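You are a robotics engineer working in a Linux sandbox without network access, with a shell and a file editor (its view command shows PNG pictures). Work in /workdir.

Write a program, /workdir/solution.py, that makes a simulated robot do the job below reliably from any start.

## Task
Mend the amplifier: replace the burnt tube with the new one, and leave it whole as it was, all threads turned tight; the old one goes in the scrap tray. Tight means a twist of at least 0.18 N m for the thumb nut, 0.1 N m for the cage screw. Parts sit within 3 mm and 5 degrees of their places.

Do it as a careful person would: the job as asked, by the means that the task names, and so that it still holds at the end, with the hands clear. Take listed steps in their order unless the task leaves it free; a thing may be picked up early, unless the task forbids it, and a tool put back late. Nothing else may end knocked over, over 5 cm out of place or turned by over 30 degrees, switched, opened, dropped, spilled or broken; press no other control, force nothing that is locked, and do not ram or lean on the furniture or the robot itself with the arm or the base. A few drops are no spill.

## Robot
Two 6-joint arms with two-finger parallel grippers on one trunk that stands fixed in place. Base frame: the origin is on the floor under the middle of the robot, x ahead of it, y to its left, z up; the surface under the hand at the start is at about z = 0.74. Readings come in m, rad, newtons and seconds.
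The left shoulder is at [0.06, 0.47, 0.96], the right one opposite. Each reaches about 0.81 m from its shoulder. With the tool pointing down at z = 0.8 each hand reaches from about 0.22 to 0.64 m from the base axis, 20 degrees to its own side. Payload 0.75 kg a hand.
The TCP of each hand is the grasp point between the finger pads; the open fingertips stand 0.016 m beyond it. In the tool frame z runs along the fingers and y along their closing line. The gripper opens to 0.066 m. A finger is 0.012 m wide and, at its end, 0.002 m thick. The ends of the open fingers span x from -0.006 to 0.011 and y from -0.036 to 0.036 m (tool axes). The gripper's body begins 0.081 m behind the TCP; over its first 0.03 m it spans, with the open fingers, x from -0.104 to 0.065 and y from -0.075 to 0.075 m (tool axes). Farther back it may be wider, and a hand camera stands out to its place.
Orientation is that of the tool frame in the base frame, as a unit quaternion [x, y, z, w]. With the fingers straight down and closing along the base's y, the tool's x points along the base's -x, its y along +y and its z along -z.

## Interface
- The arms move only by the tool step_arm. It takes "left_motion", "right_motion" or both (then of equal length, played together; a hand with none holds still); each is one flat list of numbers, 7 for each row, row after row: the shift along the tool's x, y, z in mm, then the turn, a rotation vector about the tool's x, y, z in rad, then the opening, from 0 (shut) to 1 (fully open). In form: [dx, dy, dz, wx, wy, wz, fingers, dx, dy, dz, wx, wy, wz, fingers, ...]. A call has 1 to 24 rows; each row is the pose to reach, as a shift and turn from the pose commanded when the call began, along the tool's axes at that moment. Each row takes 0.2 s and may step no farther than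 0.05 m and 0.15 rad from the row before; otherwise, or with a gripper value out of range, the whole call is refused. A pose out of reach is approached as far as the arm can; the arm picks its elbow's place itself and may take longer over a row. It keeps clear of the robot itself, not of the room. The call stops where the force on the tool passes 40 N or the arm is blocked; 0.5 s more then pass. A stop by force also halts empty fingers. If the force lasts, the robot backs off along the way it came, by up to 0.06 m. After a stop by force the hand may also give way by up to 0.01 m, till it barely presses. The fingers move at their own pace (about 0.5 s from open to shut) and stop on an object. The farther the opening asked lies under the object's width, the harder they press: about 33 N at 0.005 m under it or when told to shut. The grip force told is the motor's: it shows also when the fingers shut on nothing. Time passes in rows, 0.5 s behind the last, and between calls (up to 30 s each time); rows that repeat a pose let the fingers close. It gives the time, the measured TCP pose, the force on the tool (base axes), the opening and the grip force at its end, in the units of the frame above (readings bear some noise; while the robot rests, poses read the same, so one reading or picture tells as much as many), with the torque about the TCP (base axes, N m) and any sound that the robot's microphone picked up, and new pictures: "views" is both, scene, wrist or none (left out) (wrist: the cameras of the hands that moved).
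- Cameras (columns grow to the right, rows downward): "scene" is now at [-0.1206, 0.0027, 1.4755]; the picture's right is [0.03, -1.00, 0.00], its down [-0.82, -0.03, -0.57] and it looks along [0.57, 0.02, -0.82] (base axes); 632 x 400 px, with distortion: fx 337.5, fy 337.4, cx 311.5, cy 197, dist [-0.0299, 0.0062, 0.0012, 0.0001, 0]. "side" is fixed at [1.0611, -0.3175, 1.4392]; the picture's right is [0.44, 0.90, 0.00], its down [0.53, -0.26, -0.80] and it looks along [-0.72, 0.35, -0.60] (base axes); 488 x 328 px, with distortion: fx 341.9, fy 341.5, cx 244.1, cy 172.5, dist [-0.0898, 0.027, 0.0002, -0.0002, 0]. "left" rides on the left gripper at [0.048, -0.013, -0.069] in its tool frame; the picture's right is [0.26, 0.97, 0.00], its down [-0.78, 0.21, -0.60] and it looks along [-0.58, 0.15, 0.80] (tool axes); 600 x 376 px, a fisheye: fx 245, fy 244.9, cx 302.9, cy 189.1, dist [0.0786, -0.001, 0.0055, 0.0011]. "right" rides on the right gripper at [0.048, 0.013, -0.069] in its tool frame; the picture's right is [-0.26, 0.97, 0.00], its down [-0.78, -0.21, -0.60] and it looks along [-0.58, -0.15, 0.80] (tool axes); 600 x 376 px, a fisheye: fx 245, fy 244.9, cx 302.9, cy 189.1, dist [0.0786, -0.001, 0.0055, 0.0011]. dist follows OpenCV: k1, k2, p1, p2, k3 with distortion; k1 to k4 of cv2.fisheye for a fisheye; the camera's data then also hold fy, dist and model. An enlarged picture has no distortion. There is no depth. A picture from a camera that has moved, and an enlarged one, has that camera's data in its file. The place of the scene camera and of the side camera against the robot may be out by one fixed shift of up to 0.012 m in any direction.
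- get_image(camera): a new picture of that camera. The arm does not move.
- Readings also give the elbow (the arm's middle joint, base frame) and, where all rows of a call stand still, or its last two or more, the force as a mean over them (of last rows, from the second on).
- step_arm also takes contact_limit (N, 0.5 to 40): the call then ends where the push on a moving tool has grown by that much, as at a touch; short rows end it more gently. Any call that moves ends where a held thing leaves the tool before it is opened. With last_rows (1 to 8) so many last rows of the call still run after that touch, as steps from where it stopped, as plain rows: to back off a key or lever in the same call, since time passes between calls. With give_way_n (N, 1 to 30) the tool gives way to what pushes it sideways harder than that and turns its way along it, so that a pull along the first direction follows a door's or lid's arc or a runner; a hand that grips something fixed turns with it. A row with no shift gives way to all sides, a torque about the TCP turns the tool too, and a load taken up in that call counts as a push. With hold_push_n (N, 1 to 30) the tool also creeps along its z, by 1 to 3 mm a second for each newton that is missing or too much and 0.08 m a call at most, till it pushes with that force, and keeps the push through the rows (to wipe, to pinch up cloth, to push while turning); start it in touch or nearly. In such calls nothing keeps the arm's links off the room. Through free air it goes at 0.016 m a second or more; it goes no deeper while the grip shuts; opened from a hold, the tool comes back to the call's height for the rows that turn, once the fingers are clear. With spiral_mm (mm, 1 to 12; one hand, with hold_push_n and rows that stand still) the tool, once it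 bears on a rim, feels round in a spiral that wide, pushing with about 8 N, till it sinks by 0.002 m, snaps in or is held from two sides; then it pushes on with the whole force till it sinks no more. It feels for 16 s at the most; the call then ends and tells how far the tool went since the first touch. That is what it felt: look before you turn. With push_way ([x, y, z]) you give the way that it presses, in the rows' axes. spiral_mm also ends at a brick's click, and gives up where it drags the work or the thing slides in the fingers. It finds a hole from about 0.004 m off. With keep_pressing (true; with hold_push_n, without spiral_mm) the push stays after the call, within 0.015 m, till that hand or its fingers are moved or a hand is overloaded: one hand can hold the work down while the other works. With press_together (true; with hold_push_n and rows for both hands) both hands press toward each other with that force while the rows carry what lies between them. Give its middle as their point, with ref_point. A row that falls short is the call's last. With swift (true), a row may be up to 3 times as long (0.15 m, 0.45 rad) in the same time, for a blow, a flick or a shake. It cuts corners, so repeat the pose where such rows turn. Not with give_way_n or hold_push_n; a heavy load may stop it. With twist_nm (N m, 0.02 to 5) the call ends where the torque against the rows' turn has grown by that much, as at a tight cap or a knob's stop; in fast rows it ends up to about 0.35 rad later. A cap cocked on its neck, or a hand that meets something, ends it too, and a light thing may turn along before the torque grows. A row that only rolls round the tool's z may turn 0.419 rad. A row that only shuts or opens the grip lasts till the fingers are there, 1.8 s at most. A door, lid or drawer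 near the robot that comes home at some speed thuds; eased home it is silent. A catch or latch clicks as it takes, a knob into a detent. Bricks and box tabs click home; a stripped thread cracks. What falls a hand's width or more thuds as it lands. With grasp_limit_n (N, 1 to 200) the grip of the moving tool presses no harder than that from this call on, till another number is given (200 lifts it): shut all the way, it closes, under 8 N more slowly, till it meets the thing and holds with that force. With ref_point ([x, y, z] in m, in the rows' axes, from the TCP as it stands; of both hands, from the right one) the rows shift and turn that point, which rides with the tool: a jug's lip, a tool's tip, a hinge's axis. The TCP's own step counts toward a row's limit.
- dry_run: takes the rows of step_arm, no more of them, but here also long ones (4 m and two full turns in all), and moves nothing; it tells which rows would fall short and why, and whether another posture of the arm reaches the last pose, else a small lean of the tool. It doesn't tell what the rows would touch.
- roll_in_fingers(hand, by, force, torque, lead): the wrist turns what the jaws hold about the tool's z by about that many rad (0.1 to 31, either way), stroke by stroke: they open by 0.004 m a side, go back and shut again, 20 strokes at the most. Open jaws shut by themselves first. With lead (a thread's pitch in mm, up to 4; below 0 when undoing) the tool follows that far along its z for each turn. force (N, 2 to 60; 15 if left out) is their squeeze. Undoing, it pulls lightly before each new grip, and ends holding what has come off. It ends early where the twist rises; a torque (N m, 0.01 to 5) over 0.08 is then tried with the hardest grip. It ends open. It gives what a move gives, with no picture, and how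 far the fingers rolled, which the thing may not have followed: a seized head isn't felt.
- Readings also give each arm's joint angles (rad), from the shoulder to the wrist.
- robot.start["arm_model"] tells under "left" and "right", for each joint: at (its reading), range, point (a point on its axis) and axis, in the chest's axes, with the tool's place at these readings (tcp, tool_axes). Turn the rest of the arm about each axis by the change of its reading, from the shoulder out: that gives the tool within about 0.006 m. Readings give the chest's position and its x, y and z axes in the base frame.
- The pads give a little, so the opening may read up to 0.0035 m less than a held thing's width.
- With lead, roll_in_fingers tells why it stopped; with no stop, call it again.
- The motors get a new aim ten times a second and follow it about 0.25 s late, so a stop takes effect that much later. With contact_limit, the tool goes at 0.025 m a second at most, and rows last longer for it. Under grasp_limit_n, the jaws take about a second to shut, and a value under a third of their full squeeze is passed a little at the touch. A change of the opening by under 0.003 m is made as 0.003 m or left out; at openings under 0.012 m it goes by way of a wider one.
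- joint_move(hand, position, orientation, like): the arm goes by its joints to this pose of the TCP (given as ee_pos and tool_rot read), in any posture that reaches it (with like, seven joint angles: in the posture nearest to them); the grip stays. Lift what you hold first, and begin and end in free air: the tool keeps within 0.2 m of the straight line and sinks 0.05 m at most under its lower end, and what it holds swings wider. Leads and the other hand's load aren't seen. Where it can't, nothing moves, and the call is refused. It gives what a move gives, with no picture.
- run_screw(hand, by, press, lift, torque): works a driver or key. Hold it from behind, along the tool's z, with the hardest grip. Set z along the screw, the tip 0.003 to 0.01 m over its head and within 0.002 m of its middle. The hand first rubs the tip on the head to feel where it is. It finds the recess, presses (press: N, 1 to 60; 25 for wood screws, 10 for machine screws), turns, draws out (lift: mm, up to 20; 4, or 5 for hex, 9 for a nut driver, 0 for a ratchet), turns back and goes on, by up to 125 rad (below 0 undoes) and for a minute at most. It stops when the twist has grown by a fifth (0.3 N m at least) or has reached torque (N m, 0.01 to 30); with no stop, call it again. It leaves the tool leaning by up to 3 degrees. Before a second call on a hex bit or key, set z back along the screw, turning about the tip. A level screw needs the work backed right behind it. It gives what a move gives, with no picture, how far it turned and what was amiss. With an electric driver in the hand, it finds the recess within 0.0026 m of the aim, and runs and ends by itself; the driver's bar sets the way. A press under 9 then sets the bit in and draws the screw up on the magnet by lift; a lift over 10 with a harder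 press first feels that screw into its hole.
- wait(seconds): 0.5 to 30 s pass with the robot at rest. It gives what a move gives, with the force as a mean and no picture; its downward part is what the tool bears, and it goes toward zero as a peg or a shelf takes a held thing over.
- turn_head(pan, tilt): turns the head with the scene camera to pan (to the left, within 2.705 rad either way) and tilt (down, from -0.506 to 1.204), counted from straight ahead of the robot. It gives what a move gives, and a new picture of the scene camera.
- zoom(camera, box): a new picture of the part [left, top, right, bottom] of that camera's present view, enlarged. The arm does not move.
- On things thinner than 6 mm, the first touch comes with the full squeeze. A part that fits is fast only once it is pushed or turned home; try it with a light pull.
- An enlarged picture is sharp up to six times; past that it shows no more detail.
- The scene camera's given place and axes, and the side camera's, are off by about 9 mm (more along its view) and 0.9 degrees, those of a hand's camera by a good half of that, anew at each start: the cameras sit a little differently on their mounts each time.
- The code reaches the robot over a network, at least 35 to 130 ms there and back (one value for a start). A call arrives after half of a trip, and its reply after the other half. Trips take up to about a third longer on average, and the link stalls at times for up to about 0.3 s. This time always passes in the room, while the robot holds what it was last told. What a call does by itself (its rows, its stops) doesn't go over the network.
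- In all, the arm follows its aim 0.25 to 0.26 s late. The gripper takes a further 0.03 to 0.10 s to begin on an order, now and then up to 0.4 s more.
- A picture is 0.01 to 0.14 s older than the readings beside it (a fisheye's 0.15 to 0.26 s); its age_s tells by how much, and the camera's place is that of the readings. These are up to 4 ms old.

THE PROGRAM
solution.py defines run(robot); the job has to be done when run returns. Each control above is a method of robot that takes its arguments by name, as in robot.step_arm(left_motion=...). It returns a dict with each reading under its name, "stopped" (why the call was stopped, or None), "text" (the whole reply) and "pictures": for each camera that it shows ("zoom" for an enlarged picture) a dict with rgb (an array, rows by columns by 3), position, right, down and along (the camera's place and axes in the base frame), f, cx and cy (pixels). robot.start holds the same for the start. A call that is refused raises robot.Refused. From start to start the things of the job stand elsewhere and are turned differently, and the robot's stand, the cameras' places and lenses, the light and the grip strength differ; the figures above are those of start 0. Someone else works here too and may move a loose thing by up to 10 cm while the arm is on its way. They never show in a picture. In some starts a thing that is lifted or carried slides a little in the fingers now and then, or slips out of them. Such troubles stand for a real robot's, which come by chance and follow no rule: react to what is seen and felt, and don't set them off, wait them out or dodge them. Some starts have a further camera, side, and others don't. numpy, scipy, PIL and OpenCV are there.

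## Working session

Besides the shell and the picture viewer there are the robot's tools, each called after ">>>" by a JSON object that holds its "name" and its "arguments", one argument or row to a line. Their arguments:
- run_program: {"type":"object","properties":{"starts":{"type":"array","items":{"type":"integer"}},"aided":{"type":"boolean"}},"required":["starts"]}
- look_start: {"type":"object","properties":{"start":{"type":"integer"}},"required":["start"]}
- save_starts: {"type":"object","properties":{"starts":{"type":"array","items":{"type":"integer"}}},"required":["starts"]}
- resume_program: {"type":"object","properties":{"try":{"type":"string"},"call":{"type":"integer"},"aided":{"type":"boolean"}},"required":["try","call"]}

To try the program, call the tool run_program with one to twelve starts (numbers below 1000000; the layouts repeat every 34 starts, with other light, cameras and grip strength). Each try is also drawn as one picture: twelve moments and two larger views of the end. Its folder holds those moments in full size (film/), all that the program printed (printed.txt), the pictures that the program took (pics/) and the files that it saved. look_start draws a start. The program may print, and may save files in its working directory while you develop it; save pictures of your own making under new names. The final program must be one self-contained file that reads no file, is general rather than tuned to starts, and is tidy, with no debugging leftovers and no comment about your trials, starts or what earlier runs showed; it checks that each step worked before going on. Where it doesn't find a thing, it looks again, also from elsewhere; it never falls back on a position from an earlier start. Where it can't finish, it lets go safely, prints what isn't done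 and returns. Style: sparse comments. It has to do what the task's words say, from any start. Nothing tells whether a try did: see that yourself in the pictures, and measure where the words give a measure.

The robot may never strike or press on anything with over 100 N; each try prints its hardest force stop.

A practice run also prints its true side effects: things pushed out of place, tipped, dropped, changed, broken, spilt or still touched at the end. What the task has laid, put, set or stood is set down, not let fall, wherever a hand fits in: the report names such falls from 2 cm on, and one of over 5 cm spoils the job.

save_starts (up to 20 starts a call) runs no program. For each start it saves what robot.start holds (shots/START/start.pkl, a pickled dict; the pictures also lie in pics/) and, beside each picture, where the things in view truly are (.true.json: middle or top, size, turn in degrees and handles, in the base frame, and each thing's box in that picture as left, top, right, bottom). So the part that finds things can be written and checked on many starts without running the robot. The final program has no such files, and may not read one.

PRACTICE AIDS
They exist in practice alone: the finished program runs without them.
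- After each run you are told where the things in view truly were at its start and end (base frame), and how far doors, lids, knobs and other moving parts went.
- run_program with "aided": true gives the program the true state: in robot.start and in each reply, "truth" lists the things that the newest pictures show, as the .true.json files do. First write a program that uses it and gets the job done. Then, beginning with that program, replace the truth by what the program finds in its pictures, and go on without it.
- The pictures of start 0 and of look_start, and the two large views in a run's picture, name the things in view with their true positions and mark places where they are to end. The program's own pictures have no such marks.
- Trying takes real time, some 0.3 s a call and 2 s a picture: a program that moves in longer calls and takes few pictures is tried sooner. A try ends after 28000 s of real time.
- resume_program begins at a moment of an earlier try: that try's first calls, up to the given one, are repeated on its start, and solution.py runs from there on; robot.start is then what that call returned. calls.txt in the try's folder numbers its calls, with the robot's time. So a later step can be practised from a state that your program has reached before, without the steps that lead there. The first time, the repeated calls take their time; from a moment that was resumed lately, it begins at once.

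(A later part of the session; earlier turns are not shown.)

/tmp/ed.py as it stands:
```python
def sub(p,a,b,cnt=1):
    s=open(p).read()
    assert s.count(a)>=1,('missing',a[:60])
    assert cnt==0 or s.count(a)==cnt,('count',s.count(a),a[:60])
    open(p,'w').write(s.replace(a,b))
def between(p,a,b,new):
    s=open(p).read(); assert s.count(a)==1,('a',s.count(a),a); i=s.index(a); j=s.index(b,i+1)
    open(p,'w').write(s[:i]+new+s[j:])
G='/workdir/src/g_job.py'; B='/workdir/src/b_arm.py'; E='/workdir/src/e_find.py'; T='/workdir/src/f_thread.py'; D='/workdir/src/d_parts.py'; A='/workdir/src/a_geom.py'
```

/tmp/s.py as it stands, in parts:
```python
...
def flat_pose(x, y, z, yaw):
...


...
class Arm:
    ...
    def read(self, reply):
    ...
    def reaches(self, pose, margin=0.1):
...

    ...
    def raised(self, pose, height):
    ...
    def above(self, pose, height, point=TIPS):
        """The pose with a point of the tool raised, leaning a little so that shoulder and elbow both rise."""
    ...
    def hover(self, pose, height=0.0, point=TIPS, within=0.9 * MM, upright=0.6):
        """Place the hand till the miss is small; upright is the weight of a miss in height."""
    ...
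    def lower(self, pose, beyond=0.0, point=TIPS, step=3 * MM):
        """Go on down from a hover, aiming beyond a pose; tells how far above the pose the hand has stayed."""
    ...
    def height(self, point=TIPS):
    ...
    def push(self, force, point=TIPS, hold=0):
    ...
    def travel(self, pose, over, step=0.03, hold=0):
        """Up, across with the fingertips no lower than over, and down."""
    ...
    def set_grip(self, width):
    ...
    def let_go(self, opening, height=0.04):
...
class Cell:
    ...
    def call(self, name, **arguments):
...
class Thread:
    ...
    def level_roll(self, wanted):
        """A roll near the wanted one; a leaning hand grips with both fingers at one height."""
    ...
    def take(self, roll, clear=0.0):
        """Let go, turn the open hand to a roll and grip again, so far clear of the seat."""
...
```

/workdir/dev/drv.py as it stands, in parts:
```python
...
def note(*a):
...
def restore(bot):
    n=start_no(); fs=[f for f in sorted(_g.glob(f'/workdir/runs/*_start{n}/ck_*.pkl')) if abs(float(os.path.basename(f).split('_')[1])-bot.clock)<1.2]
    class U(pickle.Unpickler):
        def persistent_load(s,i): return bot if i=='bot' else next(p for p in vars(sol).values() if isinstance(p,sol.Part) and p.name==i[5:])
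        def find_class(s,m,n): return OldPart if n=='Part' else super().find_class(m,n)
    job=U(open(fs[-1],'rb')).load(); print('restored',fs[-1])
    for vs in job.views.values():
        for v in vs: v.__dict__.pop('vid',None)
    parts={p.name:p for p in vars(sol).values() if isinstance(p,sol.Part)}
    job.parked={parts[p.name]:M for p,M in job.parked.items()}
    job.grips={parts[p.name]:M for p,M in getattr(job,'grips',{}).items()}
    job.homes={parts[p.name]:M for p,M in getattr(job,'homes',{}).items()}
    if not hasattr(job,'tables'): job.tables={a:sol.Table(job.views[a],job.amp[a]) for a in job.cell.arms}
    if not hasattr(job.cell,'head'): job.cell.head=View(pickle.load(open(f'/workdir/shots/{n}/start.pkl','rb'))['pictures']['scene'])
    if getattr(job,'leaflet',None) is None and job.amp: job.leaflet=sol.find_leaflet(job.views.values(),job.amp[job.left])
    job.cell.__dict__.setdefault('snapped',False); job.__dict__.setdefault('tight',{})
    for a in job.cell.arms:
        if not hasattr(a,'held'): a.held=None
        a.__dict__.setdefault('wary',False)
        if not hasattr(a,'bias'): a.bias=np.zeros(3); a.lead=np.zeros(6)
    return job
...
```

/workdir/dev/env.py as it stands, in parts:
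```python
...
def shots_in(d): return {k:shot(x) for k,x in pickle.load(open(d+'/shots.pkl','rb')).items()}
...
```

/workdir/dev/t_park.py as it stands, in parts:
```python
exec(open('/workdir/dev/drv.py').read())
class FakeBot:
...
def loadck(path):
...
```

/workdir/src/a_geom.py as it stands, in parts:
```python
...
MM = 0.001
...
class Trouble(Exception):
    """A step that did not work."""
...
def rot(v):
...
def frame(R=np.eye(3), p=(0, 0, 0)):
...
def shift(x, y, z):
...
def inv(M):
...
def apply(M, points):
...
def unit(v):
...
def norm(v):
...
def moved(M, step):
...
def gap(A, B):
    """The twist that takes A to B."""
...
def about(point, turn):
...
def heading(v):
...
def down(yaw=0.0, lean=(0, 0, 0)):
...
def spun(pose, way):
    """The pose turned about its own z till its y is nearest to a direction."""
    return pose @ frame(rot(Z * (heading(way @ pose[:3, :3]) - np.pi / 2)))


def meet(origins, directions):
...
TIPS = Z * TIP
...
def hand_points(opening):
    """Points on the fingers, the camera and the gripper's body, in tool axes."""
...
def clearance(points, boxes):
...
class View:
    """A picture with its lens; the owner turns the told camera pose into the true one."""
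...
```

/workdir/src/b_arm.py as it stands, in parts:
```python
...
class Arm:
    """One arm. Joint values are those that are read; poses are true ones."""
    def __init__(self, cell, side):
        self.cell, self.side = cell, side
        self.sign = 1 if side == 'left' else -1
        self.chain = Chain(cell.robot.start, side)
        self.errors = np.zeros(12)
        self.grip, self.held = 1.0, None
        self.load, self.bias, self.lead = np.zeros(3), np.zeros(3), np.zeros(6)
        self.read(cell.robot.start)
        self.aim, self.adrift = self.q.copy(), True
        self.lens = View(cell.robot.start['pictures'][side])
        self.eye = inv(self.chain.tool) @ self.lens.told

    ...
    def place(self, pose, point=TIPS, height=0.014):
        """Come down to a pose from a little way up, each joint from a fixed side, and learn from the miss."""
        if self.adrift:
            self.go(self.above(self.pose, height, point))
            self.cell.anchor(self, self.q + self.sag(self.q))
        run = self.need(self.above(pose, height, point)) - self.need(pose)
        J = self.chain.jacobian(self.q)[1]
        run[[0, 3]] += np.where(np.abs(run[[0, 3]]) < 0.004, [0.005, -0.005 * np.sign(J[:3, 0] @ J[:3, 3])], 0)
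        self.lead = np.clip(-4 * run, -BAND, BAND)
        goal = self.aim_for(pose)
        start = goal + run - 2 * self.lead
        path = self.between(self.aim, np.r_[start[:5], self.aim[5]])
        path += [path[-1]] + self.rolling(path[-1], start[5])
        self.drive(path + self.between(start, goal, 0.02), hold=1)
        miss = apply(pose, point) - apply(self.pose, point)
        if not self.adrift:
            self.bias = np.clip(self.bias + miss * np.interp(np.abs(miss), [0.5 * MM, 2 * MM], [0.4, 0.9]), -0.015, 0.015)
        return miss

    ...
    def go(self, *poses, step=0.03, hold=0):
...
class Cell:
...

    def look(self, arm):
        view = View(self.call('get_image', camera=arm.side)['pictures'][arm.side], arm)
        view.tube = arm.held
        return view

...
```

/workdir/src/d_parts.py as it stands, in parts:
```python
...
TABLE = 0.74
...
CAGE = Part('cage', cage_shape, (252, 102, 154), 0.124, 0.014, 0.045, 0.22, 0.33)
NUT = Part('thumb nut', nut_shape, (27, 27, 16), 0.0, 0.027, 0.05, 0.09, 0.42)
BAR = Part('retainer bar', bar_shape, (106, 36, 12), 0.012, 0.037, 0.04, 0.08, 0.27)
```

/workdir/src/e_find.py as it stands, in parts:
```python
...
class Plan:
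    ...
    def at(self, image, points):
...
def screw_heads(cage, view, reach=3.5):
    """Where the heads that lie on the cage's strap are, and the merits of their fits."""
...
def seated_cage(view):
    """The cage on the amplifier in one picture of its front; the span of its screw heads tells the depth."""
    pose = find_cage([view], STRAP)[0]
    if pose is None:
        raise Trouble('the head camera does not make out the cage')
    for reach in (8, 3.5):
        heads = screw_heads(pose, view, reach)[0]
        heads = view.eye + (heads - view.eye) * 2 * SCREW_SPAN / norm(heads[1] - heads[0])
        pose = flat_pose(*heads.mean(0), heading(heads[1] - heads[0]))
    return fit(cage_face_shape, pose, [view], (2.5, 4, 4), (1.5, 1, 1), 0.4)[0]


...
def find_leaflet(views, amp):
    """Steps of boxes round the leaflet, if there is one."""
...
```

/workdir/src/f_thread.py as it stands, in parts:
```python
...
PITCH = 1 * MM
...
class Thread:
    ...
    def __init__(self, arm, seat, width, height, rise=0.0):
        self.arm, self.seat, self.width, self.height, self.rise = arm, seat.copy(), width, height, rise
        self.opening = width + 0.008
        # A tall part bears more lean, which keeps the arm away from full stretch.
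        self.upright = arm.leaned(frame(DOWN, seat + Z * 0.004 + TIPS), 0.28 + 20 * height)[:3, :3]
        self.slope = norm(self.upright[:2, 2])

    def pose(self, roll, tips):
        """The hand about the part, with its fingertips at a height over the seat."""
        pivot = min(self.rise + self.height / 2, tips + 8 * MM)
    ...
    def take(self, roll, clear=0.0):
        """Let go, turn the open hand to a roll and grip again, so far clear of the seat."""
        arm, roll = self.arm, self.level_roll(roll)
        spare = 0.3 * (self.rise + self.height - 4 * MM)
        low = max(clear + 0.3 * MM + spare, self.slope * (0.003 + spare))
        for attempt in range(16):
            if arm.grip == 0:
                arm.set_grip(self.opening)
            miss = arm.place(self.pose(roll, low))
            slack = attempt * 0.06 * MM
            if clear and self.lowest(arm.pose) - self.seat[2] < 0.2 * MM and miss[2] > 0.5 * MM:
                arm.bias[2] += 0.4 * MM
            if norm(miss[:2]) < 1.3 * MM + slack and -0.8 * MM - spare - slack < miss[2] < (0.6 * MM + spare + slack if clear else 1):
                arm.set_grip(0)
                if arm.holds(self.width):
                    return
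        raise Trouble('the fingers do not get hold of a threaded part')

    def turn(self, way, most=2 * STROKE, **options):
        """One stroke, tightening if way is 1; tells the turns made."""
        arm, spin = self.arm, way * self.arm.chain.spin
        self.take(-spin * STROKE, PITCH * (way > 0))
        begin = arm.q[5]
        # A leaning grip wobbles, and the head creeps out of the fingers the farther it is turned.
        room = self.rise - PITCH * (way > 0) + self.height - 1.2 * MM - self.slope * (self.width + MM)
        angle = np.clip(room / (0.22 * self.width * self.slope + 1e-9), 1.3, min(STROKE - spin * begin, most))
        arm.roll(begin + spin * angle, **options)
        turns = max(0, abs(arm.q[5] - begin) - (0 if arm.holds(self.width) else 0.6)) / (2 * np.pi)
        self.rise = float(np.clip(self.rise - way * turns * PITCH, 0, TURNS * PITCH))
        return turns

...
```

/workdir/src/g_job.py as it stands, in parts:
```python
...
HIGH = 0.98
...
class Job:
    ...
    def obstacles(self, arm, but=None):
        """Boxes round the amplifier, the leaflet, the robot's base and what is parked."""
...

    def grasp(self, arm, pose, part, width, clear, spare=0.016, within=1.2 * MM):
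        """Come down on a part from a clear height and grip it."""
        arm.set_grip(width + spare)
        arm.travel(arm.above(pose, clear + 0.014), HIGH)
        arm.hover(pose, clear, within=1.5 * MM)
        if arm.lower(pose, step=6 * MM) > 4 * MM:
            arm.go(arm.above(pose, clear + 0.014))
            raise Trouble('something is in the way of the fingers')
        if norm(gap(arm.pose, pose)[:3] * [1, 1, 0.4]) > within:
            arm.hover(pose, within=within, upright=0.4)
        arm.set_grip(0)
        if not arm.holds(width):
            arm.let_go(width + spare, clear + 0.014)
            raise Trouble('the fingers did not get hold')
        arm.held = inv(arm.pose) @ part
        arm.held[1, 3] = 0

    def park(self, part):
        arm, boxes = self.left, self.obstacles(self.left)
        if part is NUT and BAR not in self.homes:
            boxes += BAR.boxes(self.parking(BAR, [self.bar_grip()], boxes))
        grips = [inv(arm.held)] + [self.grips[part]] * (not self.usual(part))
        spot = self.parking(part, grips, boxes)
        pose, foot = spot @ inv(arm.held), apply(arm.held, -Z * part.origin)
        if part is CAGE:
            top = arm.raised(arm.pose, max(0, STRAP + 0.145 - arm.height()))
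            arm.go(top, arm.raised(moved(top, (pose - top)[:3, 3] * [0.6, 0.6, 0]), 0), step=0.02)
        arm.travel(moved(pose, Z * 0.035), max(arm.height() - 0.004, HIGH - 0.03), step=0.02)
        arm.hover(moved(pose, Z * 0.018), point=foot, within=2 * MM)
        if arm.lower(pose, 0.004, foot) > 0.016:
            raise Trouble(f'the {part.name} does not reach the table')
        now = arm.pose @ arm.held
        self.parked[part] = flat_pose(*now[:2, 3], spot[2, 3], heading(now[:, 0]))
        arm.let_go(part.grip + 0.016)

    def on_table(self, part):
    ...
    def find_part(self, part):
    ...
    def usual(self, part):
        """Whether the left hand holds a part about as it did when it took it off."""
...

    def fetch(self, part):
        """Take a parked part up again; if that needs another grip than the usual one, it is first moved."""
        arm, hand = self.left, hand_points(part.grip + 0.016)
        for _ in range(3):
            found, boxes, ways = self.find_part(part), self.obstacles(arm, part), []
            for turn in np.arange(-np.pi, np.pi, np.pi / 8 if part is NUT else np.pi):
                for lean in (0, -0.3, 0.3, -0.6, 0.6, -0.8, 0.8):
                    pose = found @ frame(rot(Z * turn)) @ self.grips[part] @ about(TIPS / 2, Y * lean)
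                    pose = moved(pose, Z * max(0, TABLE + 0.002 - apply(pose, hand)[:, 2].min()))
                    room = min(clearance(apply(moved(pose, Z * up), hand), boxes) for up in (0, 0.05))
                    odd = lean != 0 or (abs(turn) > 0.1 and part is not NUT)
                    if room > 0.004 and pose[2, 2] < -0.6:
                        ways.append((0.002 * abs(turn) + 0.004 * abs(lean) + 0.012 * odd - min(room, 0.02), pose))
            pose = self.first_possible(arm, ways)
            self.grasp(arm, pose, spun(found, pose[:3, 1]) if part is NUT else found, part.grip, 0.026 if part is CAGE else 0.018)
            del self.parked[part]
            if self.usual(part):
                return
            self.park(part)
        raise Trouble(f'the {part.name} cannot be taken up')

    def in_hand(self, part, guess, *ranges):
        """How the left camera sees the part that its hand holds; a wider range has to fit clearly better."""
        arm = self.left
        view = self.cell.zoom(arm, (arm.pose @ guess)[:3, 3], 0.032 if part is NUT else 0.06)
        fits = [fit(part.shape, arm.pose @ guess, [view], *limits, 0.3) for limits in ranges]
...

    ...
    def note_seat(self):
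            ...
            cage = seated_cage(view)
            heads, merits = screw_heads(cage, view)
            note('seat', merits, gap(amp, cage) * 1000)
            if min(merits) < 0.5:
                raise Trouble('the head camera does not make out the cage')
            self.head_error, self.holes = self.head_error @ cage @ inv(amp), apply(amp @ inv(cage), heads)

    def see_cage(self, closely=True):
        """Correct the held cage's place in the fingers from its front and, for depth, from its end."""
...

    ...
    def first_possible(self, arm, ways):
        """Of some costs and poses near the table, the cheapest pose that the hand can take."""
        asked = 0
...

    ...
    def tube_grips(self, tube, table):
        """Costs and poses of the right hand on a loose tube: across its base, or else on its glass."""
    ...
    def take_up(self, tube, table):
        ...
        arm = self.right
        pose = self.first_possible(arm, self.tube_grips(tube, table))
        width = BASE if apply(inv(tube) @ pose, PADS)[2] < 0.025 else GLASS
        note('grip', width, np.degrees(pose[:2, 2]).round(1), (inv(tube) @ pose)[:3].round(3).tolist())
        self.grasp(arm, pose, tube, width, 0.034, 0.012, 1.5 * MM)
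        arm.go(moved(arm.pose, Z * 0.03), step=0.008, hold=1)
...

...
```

```bash
cd /workdir; python - <<'E'
exec(open('/tmp/ed.py').read())
sub(T,'''        self.slope = norm(self.upright[:2, 2])
''','''        self.slope = norm(self.upright[:2, 2])
        # The fingers keep off what lies under a tall part, lest they drag it round.
        self.free = max(0, height - 4 * MM) * (0.2 + 0.8 * self.slope)
''')
sub(T,'''        arm, roll = self.arm, self.level_roll(roll)
        spare = 0.3 * (self.rise + self.height - 4 * MM)
''','''        arm, roll, clear = self.arm, self.level_roll(roll), clear + self.free
        spare = 0.3 * (self.rise + self.height - self.free - 4 * MM)
''')
sub(T,"room = self.rise - PITCH * (way > 0) + self.height - 1.2 * MM","room = self.rise - PITCH * (way > 0) + self.height - self.free - 1.2 * MM")
sub(B,'''            self.bias = np.clip(self.bias + miss * np.interp(np.abs(miss), [0.5 * MM, 2 * MM], [0.4, 0.9]), -0.015, 0.015)
        return miss''','''            gain = np.interp(np.abs(miss), [0.5 * MM, 2 * MM], [0.4, 0.9]) * np.where(miss * self.miss < -4 * MM ** 2, 0.55, 1)
            self.bias, self.miss = np.clip(self.bias + gain * miss, -0.015, 0.015), miss
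        return miss''')
sub(B,"self.load, self.bias, self.lead = np.zeros(3), np.zeros(3), np.zeros(6)","self.load, self.bias, self.miss, self.lead = np.zeros(3), np.zeros(3), np.zeros(3), np.zeros(6)")
sub(G,'''heading(now[:, 0]))
        arm.let_go(part.grip + 0.016)''','''heading(now[:, 0]))
        arm.push(0, foot)
        arm.let_go(part.grip + 0.016)''')
between(G,'    def fetch(self, part):','    def in_hand(','''    def grips_on(self, part, lying):
        """Costs and poses of the left hand on a part that lies on the table."""
        hand, boxes, ways = hand_points(part.grip + 0.016), self.obstacles(self.left, part), []
        for turn in np.arange(-np.pi, np.pi, np.pi / 8 if part is NUT else np.pi):
            for lean in (0, -0.3, 0.3, -0.6, 0.6, -0.8, 0.8):
                pose = lying @ frame(rot(Z * turn)) @ self.grips[part] @ about(TIPS / 2, Y * lean)
                pose = moved(pose, Z * max(0, TABLE + 0.002 - apply(pose, hand)[:, 2].min()))
                room = min(clearance(apply(moved(pose, Z * up), hand), boxes) for up in (0, 0.05))
                odd = lean != 0 or (abs(turn) > 0.1 and part is not NUT)
                if room > 0.004 and pose[2, 2] < -0.6:
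                    ways.append((0.002 * abs(turn) + 0.004 * abs(lean) + 0.012 * odd - min(room, 0.02), pose))
        return ways

    def rake(self, part):
        """Push a small part with the shut fingers to where they can get round it."""
        arm, lying, hand, ways = self.left, self.parked[part], hand_points(0.004), []
        boxes = self.obstacles(arm, part)
        for k in range(4):
            axes = lying[:3, :3] @ rot(Z * k * np.pi / 2)
            after = moved(lying, axes[:, 0] * 0.035)
            costs = [cost for cost, pose in self.grips_on(part, after) if arm.reaches(pose)]
            if costs and self.tables[arm].at(self.tables[arm].room, after[None, :3, 3])[0] > 0.025:
                start = lying[:3, 3] - axes[:, 0] * (part.size[k % 2] * MM / 2 + 0.013)
                for lean, yaw in product((0, 0.35, 0.7, -0.35), np.arange(4) * np.pi / 2):
                    pose = frame(axes @ rot(Y * lean) @ down(yaw), start) @ shift(*-TIPS)
                    pose = moved(pose, Z * (TABLE + 0.002 - apply(pose, hand)[:, 2].min()))
                    room = min(clearance(apply(moved(pose, step), hand), boxes) for step in (0 * Z, Z * 0.05, axes[:, 0] * 0.048))
                    if room > 0.002:
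                        ways.append((min(costs) + 0.004 * abs(lean) - min(room, 0.015), pose))
        pose = self.first_possible(arm, ways)
        if pose is None:
            raise Trouble(f'the left hand cannot get at the {part.name}')
        arm.set_grip(0.004)
        self.come_down(arm, pose, 0.022)
        arm.go(moved(pose, unit((lying[:3, 3] - apply(pose, TIPS)) * [1, 1, 0]) * 0.048), step=0.008, hold=1)
        arm.go(arm.above(arm.pose, 0.04))

    def fetch(self, part):
        """Take a parked part up again; if that needs another grip than the usual one, it is first moved."""
        arm = self.left
        for _ in range(4):
            found = self.find_part(part)
            pose = self.first_possible(arm, self.grips_on(part, found))
            if pose is not None:
                self.grasp(arm, pose, spun(found, pose[:3, 1]) if part is NUT else found, part.grip, 0.026 if part is CAGE else 0.018)
                del self.parked[part]
                if self.usual(part):
                    return
                self.park(part)
            elif part is not CAGE:
                self.rake(part)
        raise Trouble(f'the {part.name} cannot be taken up')

''')
between(G,'    def grasp(self','        if norm(gap(arm.pose, pose)[:3] * [1, 1, 0.4])','''    def come_down(self, arm, pose, clear):
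        """Bring an empty hand down to a pose by way of a clear height."""
        arm.travel(arm.above(pose, clear + 0.014), HIGH)
        arm.hover(pose, clear, within=1.5 * MM)
        if arm.lower(pose, step=6 * MM) > 4 * MM:
            arm.go(arm.above(pose, clear + 0.014))
            raise Trouble('something is in the way of the fingers')

    def grasp(self, arm, pose, part, width, clear, spare=0.016, within=1.2 * MM):
        arm.set_grip(width + spare)
        self.come_down(arm, pose, clear)
''')
sub(G,'''        """Of some costs and poses near the table, the cheapest pose that the hand can take."""''','''        """Of some costs and poses near the table, the cheapest pose that the hand can take, or None."""''')
sub(G,'''                    return pose
        raise Trouble(f'the {arm.side} hand cannot get there')
''','''                    return pose
        return None
''')
sub(G,'''        pose = self.first_possible(arm, ways)
        arm.travel(arm.raised(pose, 0.05), HIGH, step=0.02)''','''        pose = self.first_possible(arm, ways)
        if pose is None:
            raise Trouble('the right hand cannot lay the tube there')
        arm.travel(arm.raised(pose, 0.05), HIGH, step=0.02)''')
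sub(G,'''        pose = self.first_possible(arm, self.tube_grips(tube, table))
''','''        pose = self.first_possible(arm, self.tube_grips(tube, table))
        if pose is None:
            raise Trouble('the right hand cannot get at the tube')
''')
sub(G,'''            if min(merits) < 0.5:
                raise''','''            if min(merits) < 0.5:
                self.cell.turn_head(0.05, -0.04)
                raise''')
sub(B,'''    def look(self, arm):''','''    def turn_head(self, left, downward):
        along = self.head.pose[:3, 2]
        self.head = View(self.call('turn_head', pan=float(heading(along) + left), tilt=float(downward - np.arcsin(along[2])))['pictures']['scene'])

    def look(self, arm):''')
sub('/workdir/dev/drv.py',"        a.__dict__.setdefault('wary',False)","        a.__dict__.setdefault('miss',np.zeros(3))")
sub('/workdir/dev/drv.py',"    job.cell.__dict__.setdefault('snapped',False);","    for t in job.threads.values(): t.free=max(0,t.height-0.004)*(0.2+0.8*t.slope)\n    job.cell.__dict__.setdefault('snapped',False);")
E
head -22 src/a_geom.py; grep -n "threads" dev/drv.py | cut -c1-120; sed -n '/^class View/,$p' src/a_geom.py | head -60
```

```text
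"""Swap the burnt tube of a caged amplifier with two light arms and their cameras."""
import re
from dataclasses import dataclass
from functools import cached_property, partial

import cv2
import numpy as np
from scipy import ndimage
from scipy.optimize import least_squares
from scipy.spatial.transform import Rotation

MM = 0.001
X, Y, Z = np.eye(3)
DOWN = np.diag([-1.0, 1.0, -1.0])


class Trouble(Exception):
    """A step that did not work."""


class Lost(Trouble):
    """A held thing is no longer in the fingers; the cell keeps where that happened."""
63:    for t in job.threads.values(): t.free=max(0,t.height-0.004)*(0.2+0.8*t.slope)
class View:
    """A picture with its lens; the owner turns the told camera pose into the true one."""

    tube = None

    def __init__(self, picture, owner=None):
        self.rgb = picture['rgb']
        self.size = np.array(self.rgb.shape[1::-1])
        self.focal = np.array([picture['f'], picture.get('fy', picture['f'])])
        self.centre = np.array([picture['cx'], picture['cy']])
        self.model, self.dist = picture.get('model'), picture.get('dist')
        axes = np.array([picture['right'], picture['down'], picture['along']]).T
        self.told = frame(square_up(axes), picture['position'])
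        self.owner = owner
        if owner:
            self.joints, self.opening = owner.q.copy(), owner.width
        self.cache = {}
        self.update()

    def update(self):
        self.pose = self.owner.camera_pose(self) if self.owner else self.told
        self.eye = self.pose[:3, 3]
        self.tool = self.owner.pose_at(self.joints) if self.owner else None

    def without(self, error):
        """Move the camera so that it shows things where they are, not off by an error."""
        self.pose = inv(error) @ self.pose
        self.eye = self.pose[:3, 3]
        return self

    @property
    def grey(self):
        return cv2.cvtColor(self.rgb, cv2.COLOR_RGB2GRAY).astype(np.float32)

    def hides(self, points):
        """Which points the camera's own fingers, or a tube in them, stand in front of."""
        if self.tool is None:
            return np.zeros(len(points), bool)
        eye, points = apply(inv(self.tool), self.eye), apply(inv(self.tool), points)
        way = points - eye
        share = np.minimum(np.linspace(0.03, 0.16, 44) / norm(way)[:, None], 0.99)
        samples = eye + way[:, None] * share[..., None]
        hidden = in_fingers(samples, self.opening)
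        if self.tube is not None:
            samples = apply(inv(self.tube), samples)
            hidden |= (norm(samples[..., :2]) < 0.018) & (np.abs(samples[..., 2] - 0.031) < 0.046)
        return hidden.any(1)

    @cached_property
    def fingers(self):
        """A mask of the pixels that show the camera's own fingers."""
        width, height = self.size
        if self.tool is None:
            return np.zeros((height, width), np.uint8)
        uv = np.stack(np.meshgrid(np.arange(3, width, 6), np.arange(3, height, 6)), -1)
        mask = self.hides(self.eye + self.rays(uv).reshape(-1, 3)).reshape(uv.shape[:2]).astype(np.uint8)
        return cv2.resize(cv2.dilate(mask, np.ones((3, 3))), (width, height), interpolation=cv2.INTER_NEAREST)

    def lens(self, P):
        k = self.dist
```

```bash
cd /workdir; python - <<'E'
exec(open('/tmp/ed.py').read())
sub(A,'from functools import cached_property, partial\n','from functools import cached_property, partial\nfrom itertools import product\n')
sub(E,'''    """The cage on the amplifier in one picture of its front; the span of its screw heads tells the depth."""''','''    """The cage on the amplifier in one picture of its front, or None; the span of its screw heads tells the depth."""''')
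sub(E,'''        raise Trouble('the head camera does not make out the cage')
''','''        return None
''')
sub(E,'''    return fit(cage_face_shape, pose, [view], (2.5, 4, 4), (1.5, 1, 1), 0.4)[0]
''','''    pose = fit(cage_face_shape, pose, [view], (2.5, 4, 4), (1.5, 1, 1), 0.4)[0]
    return pose if min(screw_heads(pose, view)[1]) > 0.5 else None
''')
between(G,'''            heads, merits = screw_heads(cage, view)
''','    def see_cage','''            if cage is None:
                self.cell.turn_head(0.05, -0.04)
                raise Trouble('the head camera does not make out the cage')
            note('seat', screw_heads(cage, view)[1], gap(amp, cage) * 1000)
            self.head_error, self.holes = self.head_error @ cage @ inv(amp), apply(amp @ inv(cage), screw_heads(cage, view)[0])

''')
E
cat > /tmp/t.py <<'E'
__name__='x'
exec(open('/workdir/dev/t_park.py').read())
sol.Arm.allowed=lambda s,p: True; sol.fit=_fit; sol.note=lambda *a: None
for d in sorted(_g.glob('runs/080_*')):
    S=shots_in(d); vs=[v for v in S.values() if v.tool is None]
    v=vs[0]; M=seated_cage(v); print(d, None if M is None else ((M[:3,3]*1000).round(1), np.round(screw_heads(M,v)[1],2)))
job=loadck(_g.glob('runs/080_start367/ck_*new.pkl')[0]); arm=job.left
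job.leaflet=sol.find_leaflet(job.views.values(),job.amp[arm])
job.parked[BAR]=flat_pose(0.479,0.325,0.752,0)
print(len(job.grips_on(BAR,job.parked[BAR])))
class Stop(Exception): pass
def sg(w): raise Stop
arm.set_grip=sg
fp=job.first_possible
def f(a,w):
    p=fp(a,w); print(len(w),apply(p,TIPS),p[:3,:3].round(2)); return p
job.first_possible=f
t=time.time()
try: job.rake(BAR)
except Stop: print(time.time()-t)
E
python /tmp/t.py; cat solution.py
```

```text
runs/080_start344 (array([349.1, 170.4, 929.6]), array([0.84, 0.81]))
runs/080_start351 (array([403. , -45.8, 928.6]), array([0.83, 0.82]))
runs/080_start352 (array([402.6,   4.6, 934.2]), array([0.83, 0.82]))
runs/080_start355 (array([428.5, 123.4, 922.5]), array([0.81, 0.82]))
runs/080_start358 (array([370.4, -40.5, 923.4]), array([0.83, 0.82]))
runs/080_start360 (array([354.9,  60.3, 938. ]), array([0.83, 0.83]))
runs/080_start364 (array([358.2,  58.3, 931. ]), array([0.83, 0.83]))
runs/080_start367 (array([361.9,  64.2, 928.6]), array([0.82, 0.84]))
runs/080_start373 (array([403.1, 106.1, 950.3]), array([0.82, 0.82]))
runs/080_start405 (array([370. , 162.1, 908.9]), array([0.84, 0.8 ]))
0
exec(open('/workdir/dev/drv.py').read())
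def run(robot): full(robot)Traceback (most recent call last):
  File "/tmp/t.py", line 19, in <module>
    try: job.rake(BAR)
         ~~~~~~~~^^^^^
  File "/workdir/src/g_job.py", line 314, in rake
    pose = self.first_possible(arm, ways)
  File "/tmp/t.py", line 16, in f
    p=fp(a,w); print(len(w),apply(p,TIPS),p[:3,:3].round(2)); return p
                            ~~~~~^^^^^^^^
  File "/workdir/src/a_geom.py", line 55, in apply
    return np.asarray(points, float) @ M[:3, :3].T + M[:3, 3]
                                       ~^^^^^^^^
TypeError: 'NoneType' object is not subscriptable
```

```bash
cd /workdir; cat > /tmp/t.py <<'E'
__name__='x'
exec(open('/workdir/dev/t_park.py').read())
sol.Arm.allowed=lambda s,p: True; sol.fit=_fit; sol.note=lambda *a: None
job=loadck(_g.glob('runs/080_start367/ck_*new.pkl')[0]); arm=job.left
job.leaflet=sol.find_leaflet(job.views.values(),job.amp[arm])
lying=job.parked[BAR]=flat_pose(0.479,0.325,0.752,0); part=BAR; hand=hand_points(0.004); boxes=job.obstacles(arm,BAR)
print(job.parked[CAGE][:3,3])
for k in range(4):
    axes = lying[:3, :3] @ rot(Z * k * np.pi / 2)
    after = moved(lying, axes[:, 0] * 0.035)
    costs = [cost for cost, pose in job.grips_on(part, after) if arm.reaches(pose)]
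    print(k,len(costs),job.tables[arm].at(job.tables[arm].room, after[None, :3, 3]))
    start = lying[:3, 3] - axes[:, 0] * (part.size[k % 2] * MM / 2 + 0.013)
    if costs:
      for lean in (0,0.35,0.7,0.9):
        for yaw in np.arange(4)*np.pi/2:
            pose = frame(axes @ rot(Y * lean) @ down(yaw), start) @ shift(*-TIPS)
            pose = moved(pose, Z * (TABLE + 0.002 - apply(pose, hand)[:, 2].min()))
            print(lean,round(yaw,1),[round(1000*clearance(apply(moved(pose, step), hand), boxes)) for step in (0 * Z, Z * 0.05, axes[:, 0] * 0.048)],arm.reaches(pose),arm.reaches(moved(pose,Z*0.05)))
E
python /tmp/t.py; grep -n "^def down" -A4 src/a_geom.py;  grep -n "^def finger_section" -A12 src/a_geom.py
```

```text
[0.4642 0.4195 0.864 ]
0 0 [0.1357]
1 0 [0.1573]
2 0 [0.133]
3 0 [0.098]
114:def down(yaw=0.0, lean=(0, 0, 0)):
115-    return rot(lean) @ rot(Z * yaw) @ DOWN
116-
117-
118-def spun(pose, way):
136:def finger_section(z, opening):
137-    """The bounds in x and |y| of a wedge-shaped finger at a tool z."""
138-    up = TIP - z
139-    return (-0.0019 - 0.42 * up, 0.0082 + 0.25 * up + 0.3 * np.maximum(up - 0.05, 0),
140-            opening / 2 + 0.08 * up, opening / 2 + 0.002 + 0.48 * up)
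141-
142-
143-def in_fingers(points, opening, margin=0.6 * MM):
144-    x, y, z = np.moveaxis(points, -1, 0)
145-    back, front, inner, outer = finger_section(z, opening)
146-    return ((z < TIP + margin) & (x > back - margin) & (x < front + margin)
147-            & (np.abs(y) > inner - margin) & (np.abs(y) < outer + margin))
148-
```

```bash
cd /workdir; python - <<'E'
exec(open('/tmp/ed.py').read())
between(G,'    def rake(self, part):','    def fetch(','''    def rake(self, part):
        """Push a small part with the shut fingers to where they can get round it."""
        arm, lying, table = self.left, self.parked[part], self.tables[self.left]
        hand, boxes, ways, pushes = hand_points(0.004), self.obstacles(arm, part), [], []
        for k in range(4):
            axes = lying[:3, :3] @ rot(Z * k * np.pi / 2)
            ends = [(far, moved(lying, axes[:, 0] * far)) for far in (0.03, 0.045, 0.06)]
            cost, far = min(((cost, far) for far, end in ends if table.at(table.room, end[None, :3, 3])[0] > 0.025
                             for cost, pose in self.grips_on(part, end) if arm.reaches(pose)), default=(None, 0))
            pushes.append(axes[:, 0] * (far + 0.013))
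            start = lying[:3, 3] - axes[:, 0] * (part.size[k % 2] * MM / 2 + 0.013)
            for lean, yaw in product((0, 0.35, 0.7, -0.35), np.arange(4 * (far > 0)) * np.pi / 2):
                pose = frame(axes @ rot(Y * lean) @ down(yaw), start) @ shift(*-TIPS)
                pose = moved(pose, Z * (TABLE + 0.002 - apply(pose, hand)[:, 2].min()))
                room = min(clearance(apply(moved(pose, step), hand), boxes) for step in (0 * Z, Z * 0.05, pushes[k]))
                if room > 0.002:
                    ways.append((cost + 0.004 * abs(lean) - min(room, 0.015), pose))
        pose = self.first_possible(arm, ways)
        if pose is None:
            raise Trouble(f'the left hand cannot get at the {part.name}')
        arm.set_grip(0.004)
        self.come_down(arm, pose, 0.022)
        arm.go(moved(pose, max(pushes, key=lambda push: push @ (lying[:3, 3] - apply(pose, TIPS)))), step=0.008, hold=1)
        arm.go(arm.above(arm.pose, 0.04))

''')
E
cat > /tmp/t.py <<'E'
__name__='x'
exec(open('/workdir/dev/t_park.py').read())
sol.Arm.allowed=lambda s,p: True; sol.fit=_fit; sol.note=lambda *a: None
job=loadck(_g.glob('runs/080_start367/ck_*new.pkl')[0]); arm=job.left
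job.leaflet=sol.find_leaflet(job.views.values(),job.amp[arm])
class Stop(Exception): pass
def sg(w): raise Stop
arm.set_grip=sg
fp=job.first_possible
def f(a,w):
    p=fp(a,w); print(len(w),None if p is None else (apply(p,TIPS).round(3),p[:3,:3].round(2).tolist())); return p
job.first_possible=f
for M in (flat_pose(0.479,0.325,0.752,0),flat_pose(0.42,0.335,0.752,0),flat_pose(0.48,0.225,0.752,0),flat_pose(0.2,0.3,0.752,1.57),flat_pose(0.3,0.43,0.752,1.57)):
    job.parked[BAR]=M; t=time.time()
    print(M[:2,3],'grip',fp(arm,job.grips_on(BAR,M)) is not None)
    try: job.rake(BAR)
    except Stop: print(round(time.time()-t,1))
    except Trouble as e: print(e)
E
python /tmp/t.py
```

```text
[0.479 0.325] grip False
0 None
the left hand cannot get at the retainer bar
[0.42  0.335] grip False
0 None
the left hand cannot get at the retainer bar
[0.48  0.225] grip False
0 None
the left hand cannot get at the retainer bar
[0.2 0.3] grip False
0 None
the left hand cannot get at the retainer bar
[0.3  0.43] grip False
0 None
the left hand cannot get at the retainer bar
```

```bash
cd /workdir; cat > /tmp/t2.py <<'E'
__name__='x'
exec(open('/workdir/dev/t_park.py').read())
sol.Arm.allowed=lambda s,p: True; sol.fit=_fit; sol.note=lambda *a: None
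job=loadck(_g.glob('runs/080_start367/ck_*new.pkl')[0]); arm=job.left
job.leaflet=sol.find_leaflet(job.views.values(),job.amp[arm])
print(job.parked[BAR].round(3), job.grips[BAR].round(3), job.parked[NUT][:3,3])
for y in (0.325,0.295,0.28,0.265):
  for yaw in (0,np.pi):
    M=flat_pose(0.479,y,0.752,yaw); w=job.grips_on(BAR,M); print(y,yaw,len(w),[(round(c,3),arm.reaches(p)) for c,p in w][:4])
    pose=M@job.grips[BAR]; print([round(1000*clearance(apply(pose,hand_points(0.053)),[b])) for b in job.obstacles(arm,BAR)])
E
python /tmp/t2.py
```

```text
[[ 1.     0.021  0.     0.401]
 [-0.021  1.     0.     0.27 ]
 [ 0.     0.     1.     0.752]
 [ 0.     0.     0.     1.   ]] [[-1.     0.001  0.005  0.   ]
 [ 0.001  1.    -0.     0.   ]
 [-0.005 -0.    -1.     0.006]
 [ 0.     0.     0.     1.   ]] [0.2639 0.2704 0.74  ]
0.325 0 0 []
[73, 75, 177, 251, 95, 304, 81, 80, 93, 258, -33, 146]
0.325 3.141592653589793 0 []
[73, 75, 170, 248, 84, 300, 86, 95, 121, 220, -33, 125]
0.295 0 0 []
[46, 45, 148, 222, 70, 275, 51, 51, 73, 258, -4, 145]
0.295 3.141592653589793 0 []
[46, 45, 140, 218, 55, 270, 56, 72, 106, 220, -3, 125]
0.28 0 14 [(np.float64(0.007), np.True_), (np.float64(0.009), np.True_), (np.float64(0.007), np.True_), (np.float64(0.01), np.True_)]
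[33, 30, 134, 207, 60, 260, 37, 37, 65, 258, 11, 145]
0.28 3.141592653589793 14 [(np.float64(0.008), np.True_), (np.float64(0.008), np.True_), (np.float64(0.009), np.True_), (np.float64(0.008), np.True_)]
[34, 30, 126, 203, 40, 255, 42, 63, 101, 220, 12, 125]
0.265 0 10 [(np.float64(0.003), np.True_), (np.float64(0.004), np.True_), (np.float64(0.01), np.True_), (np.float64(0.004), np.True_)]
[19, 15, 121, 192, 51, 245, 23, 24, 61, 258, 26, 145]
0.265 3.141592653589793 10 [(np.float64(0.003), np.True_), (np.float64(0.005), np.True_), (np.float64(0.004), np.True_), (np.float64(0.007), np.True_)]
[20, 15, 111, 188, 25, 240, 28, 56, 98, 220, 27, 125]
```

```bash
cd /workdir; python - <<'E'
exec(open('/tmp/ed.py').read())
between(G,'    def rake(self, part):','    def fetch(','''    def rakes(self, part, side):
        """Costs, first and last poses of the shut fingers for pushing a part from one of its four sides."""
        arm, lying, table = self.left, self.parked[part], self.tables[self.left]
        axes, hand, boxes = lying[:3, :3] @ rot(Z * side * np.pi / 2), hand_points(0.004), self.obstacles(arm, part)

        def stick(ahead, lean, yaw):
            tips = lying[:3, 3] + axes[:, 0] * (ahead - part.size[side % 2] * MM / 2)
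            pose = frame(axes @ rot(-Y * lean) @ down(yaw), tips) @ shift(*-TIPS)
            pose = moved(pose, Z * (TABLE + 0.002 - apply(pose, hand)[:, 2].min()))
            return 0.004 * abs(lean) - min(0.015, *(clearance(apply(moved(pose, Z * up), hand), boxes) for up in (0, 0.05))), pose

        for far in (0.03, 0.045, 0.06):
            end = moved(lying, axes[:, 0] * far)
            costs = [cost for cost, pose in self.grips_on(part, end) if arm.reaches(pose)]
            if costs and table.at(table.room, end[None, :3, 3])[0] > 0.025:
                for yaw in np.arange(4) * np.pi / 2:
                    (a, first), (b, last) = (min((stick(ahead, lean, yaw) for lean in np.arange(-0.7, 0.4, 0.1)), key=lambda way: way[0])
                                             for ahead in (-0.012, far))
                    if max(a, b) < -0.002 and arm.reaches(last):
                        yield min(costs) + a + b, first, last

    def rake(self, part):
        """Push a small part to where the fingers can get round it."""
        arm, ways = self.left, [way for side in range(4) for way in self.rakes(part, side)]
        first = self.first_possible(arm, [way[:2] for way in ways])
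        if first is None:
            raise Trouble(f'the left hand cannot get at the {part.name}')
        arm.set_grip(0.004)
        self.come_down(arm, first, 0.022)
        arm.go(next(last for _, pose, last in ways if pose is first), step=0.008, hold=1)
        arm.go(arm.above(arm.pose, 0.04))

''')
sub(A,'from itertools import product\n','')
E
sed -i 's/^def f(a,w):/def f(a,w):\n    print(sorted(round(float(c),3) for c,_ in w)[:5])/' /tmp/t.py; python /tmp/t.py
```

```text
[0.479 0.325] grip False
[-0.037, -0.037, -0.031, -0.031]
4 (array([0.479, 0.355, 0.745]), [[-1.0, 0.0, 0.0], [0.0, 0.76, 0.64], [0.0, 0.64, -0.76]])
0.7
[0.42  0.335] grip False
[]
0 None
the left hand cannot get at the retainer bar
[0.48  0.225] grip False
[-0.028, -0.017, -0.017]
3 (array([0.48 , 0.195, 0.747]), [[0.0, 1.0, -0.0], [0.76, -0.0, -0.64], [-0.64, 0.0, -0.76]])
0.9
[0.2 0.3] grip False
[-0.026, -0.022, -0.015, -0.003, -0.001]
5 (array([0.17 , 0.3  , 0.745]), [[-0.0, -0.76, -0.64], [-1.0, 0.0, 0.0], [0.0, 0.64, -0.76]])
0.7
[0.3  0.43] grip False
[]
0 None
the left hand cannot get at the retainer bar
```

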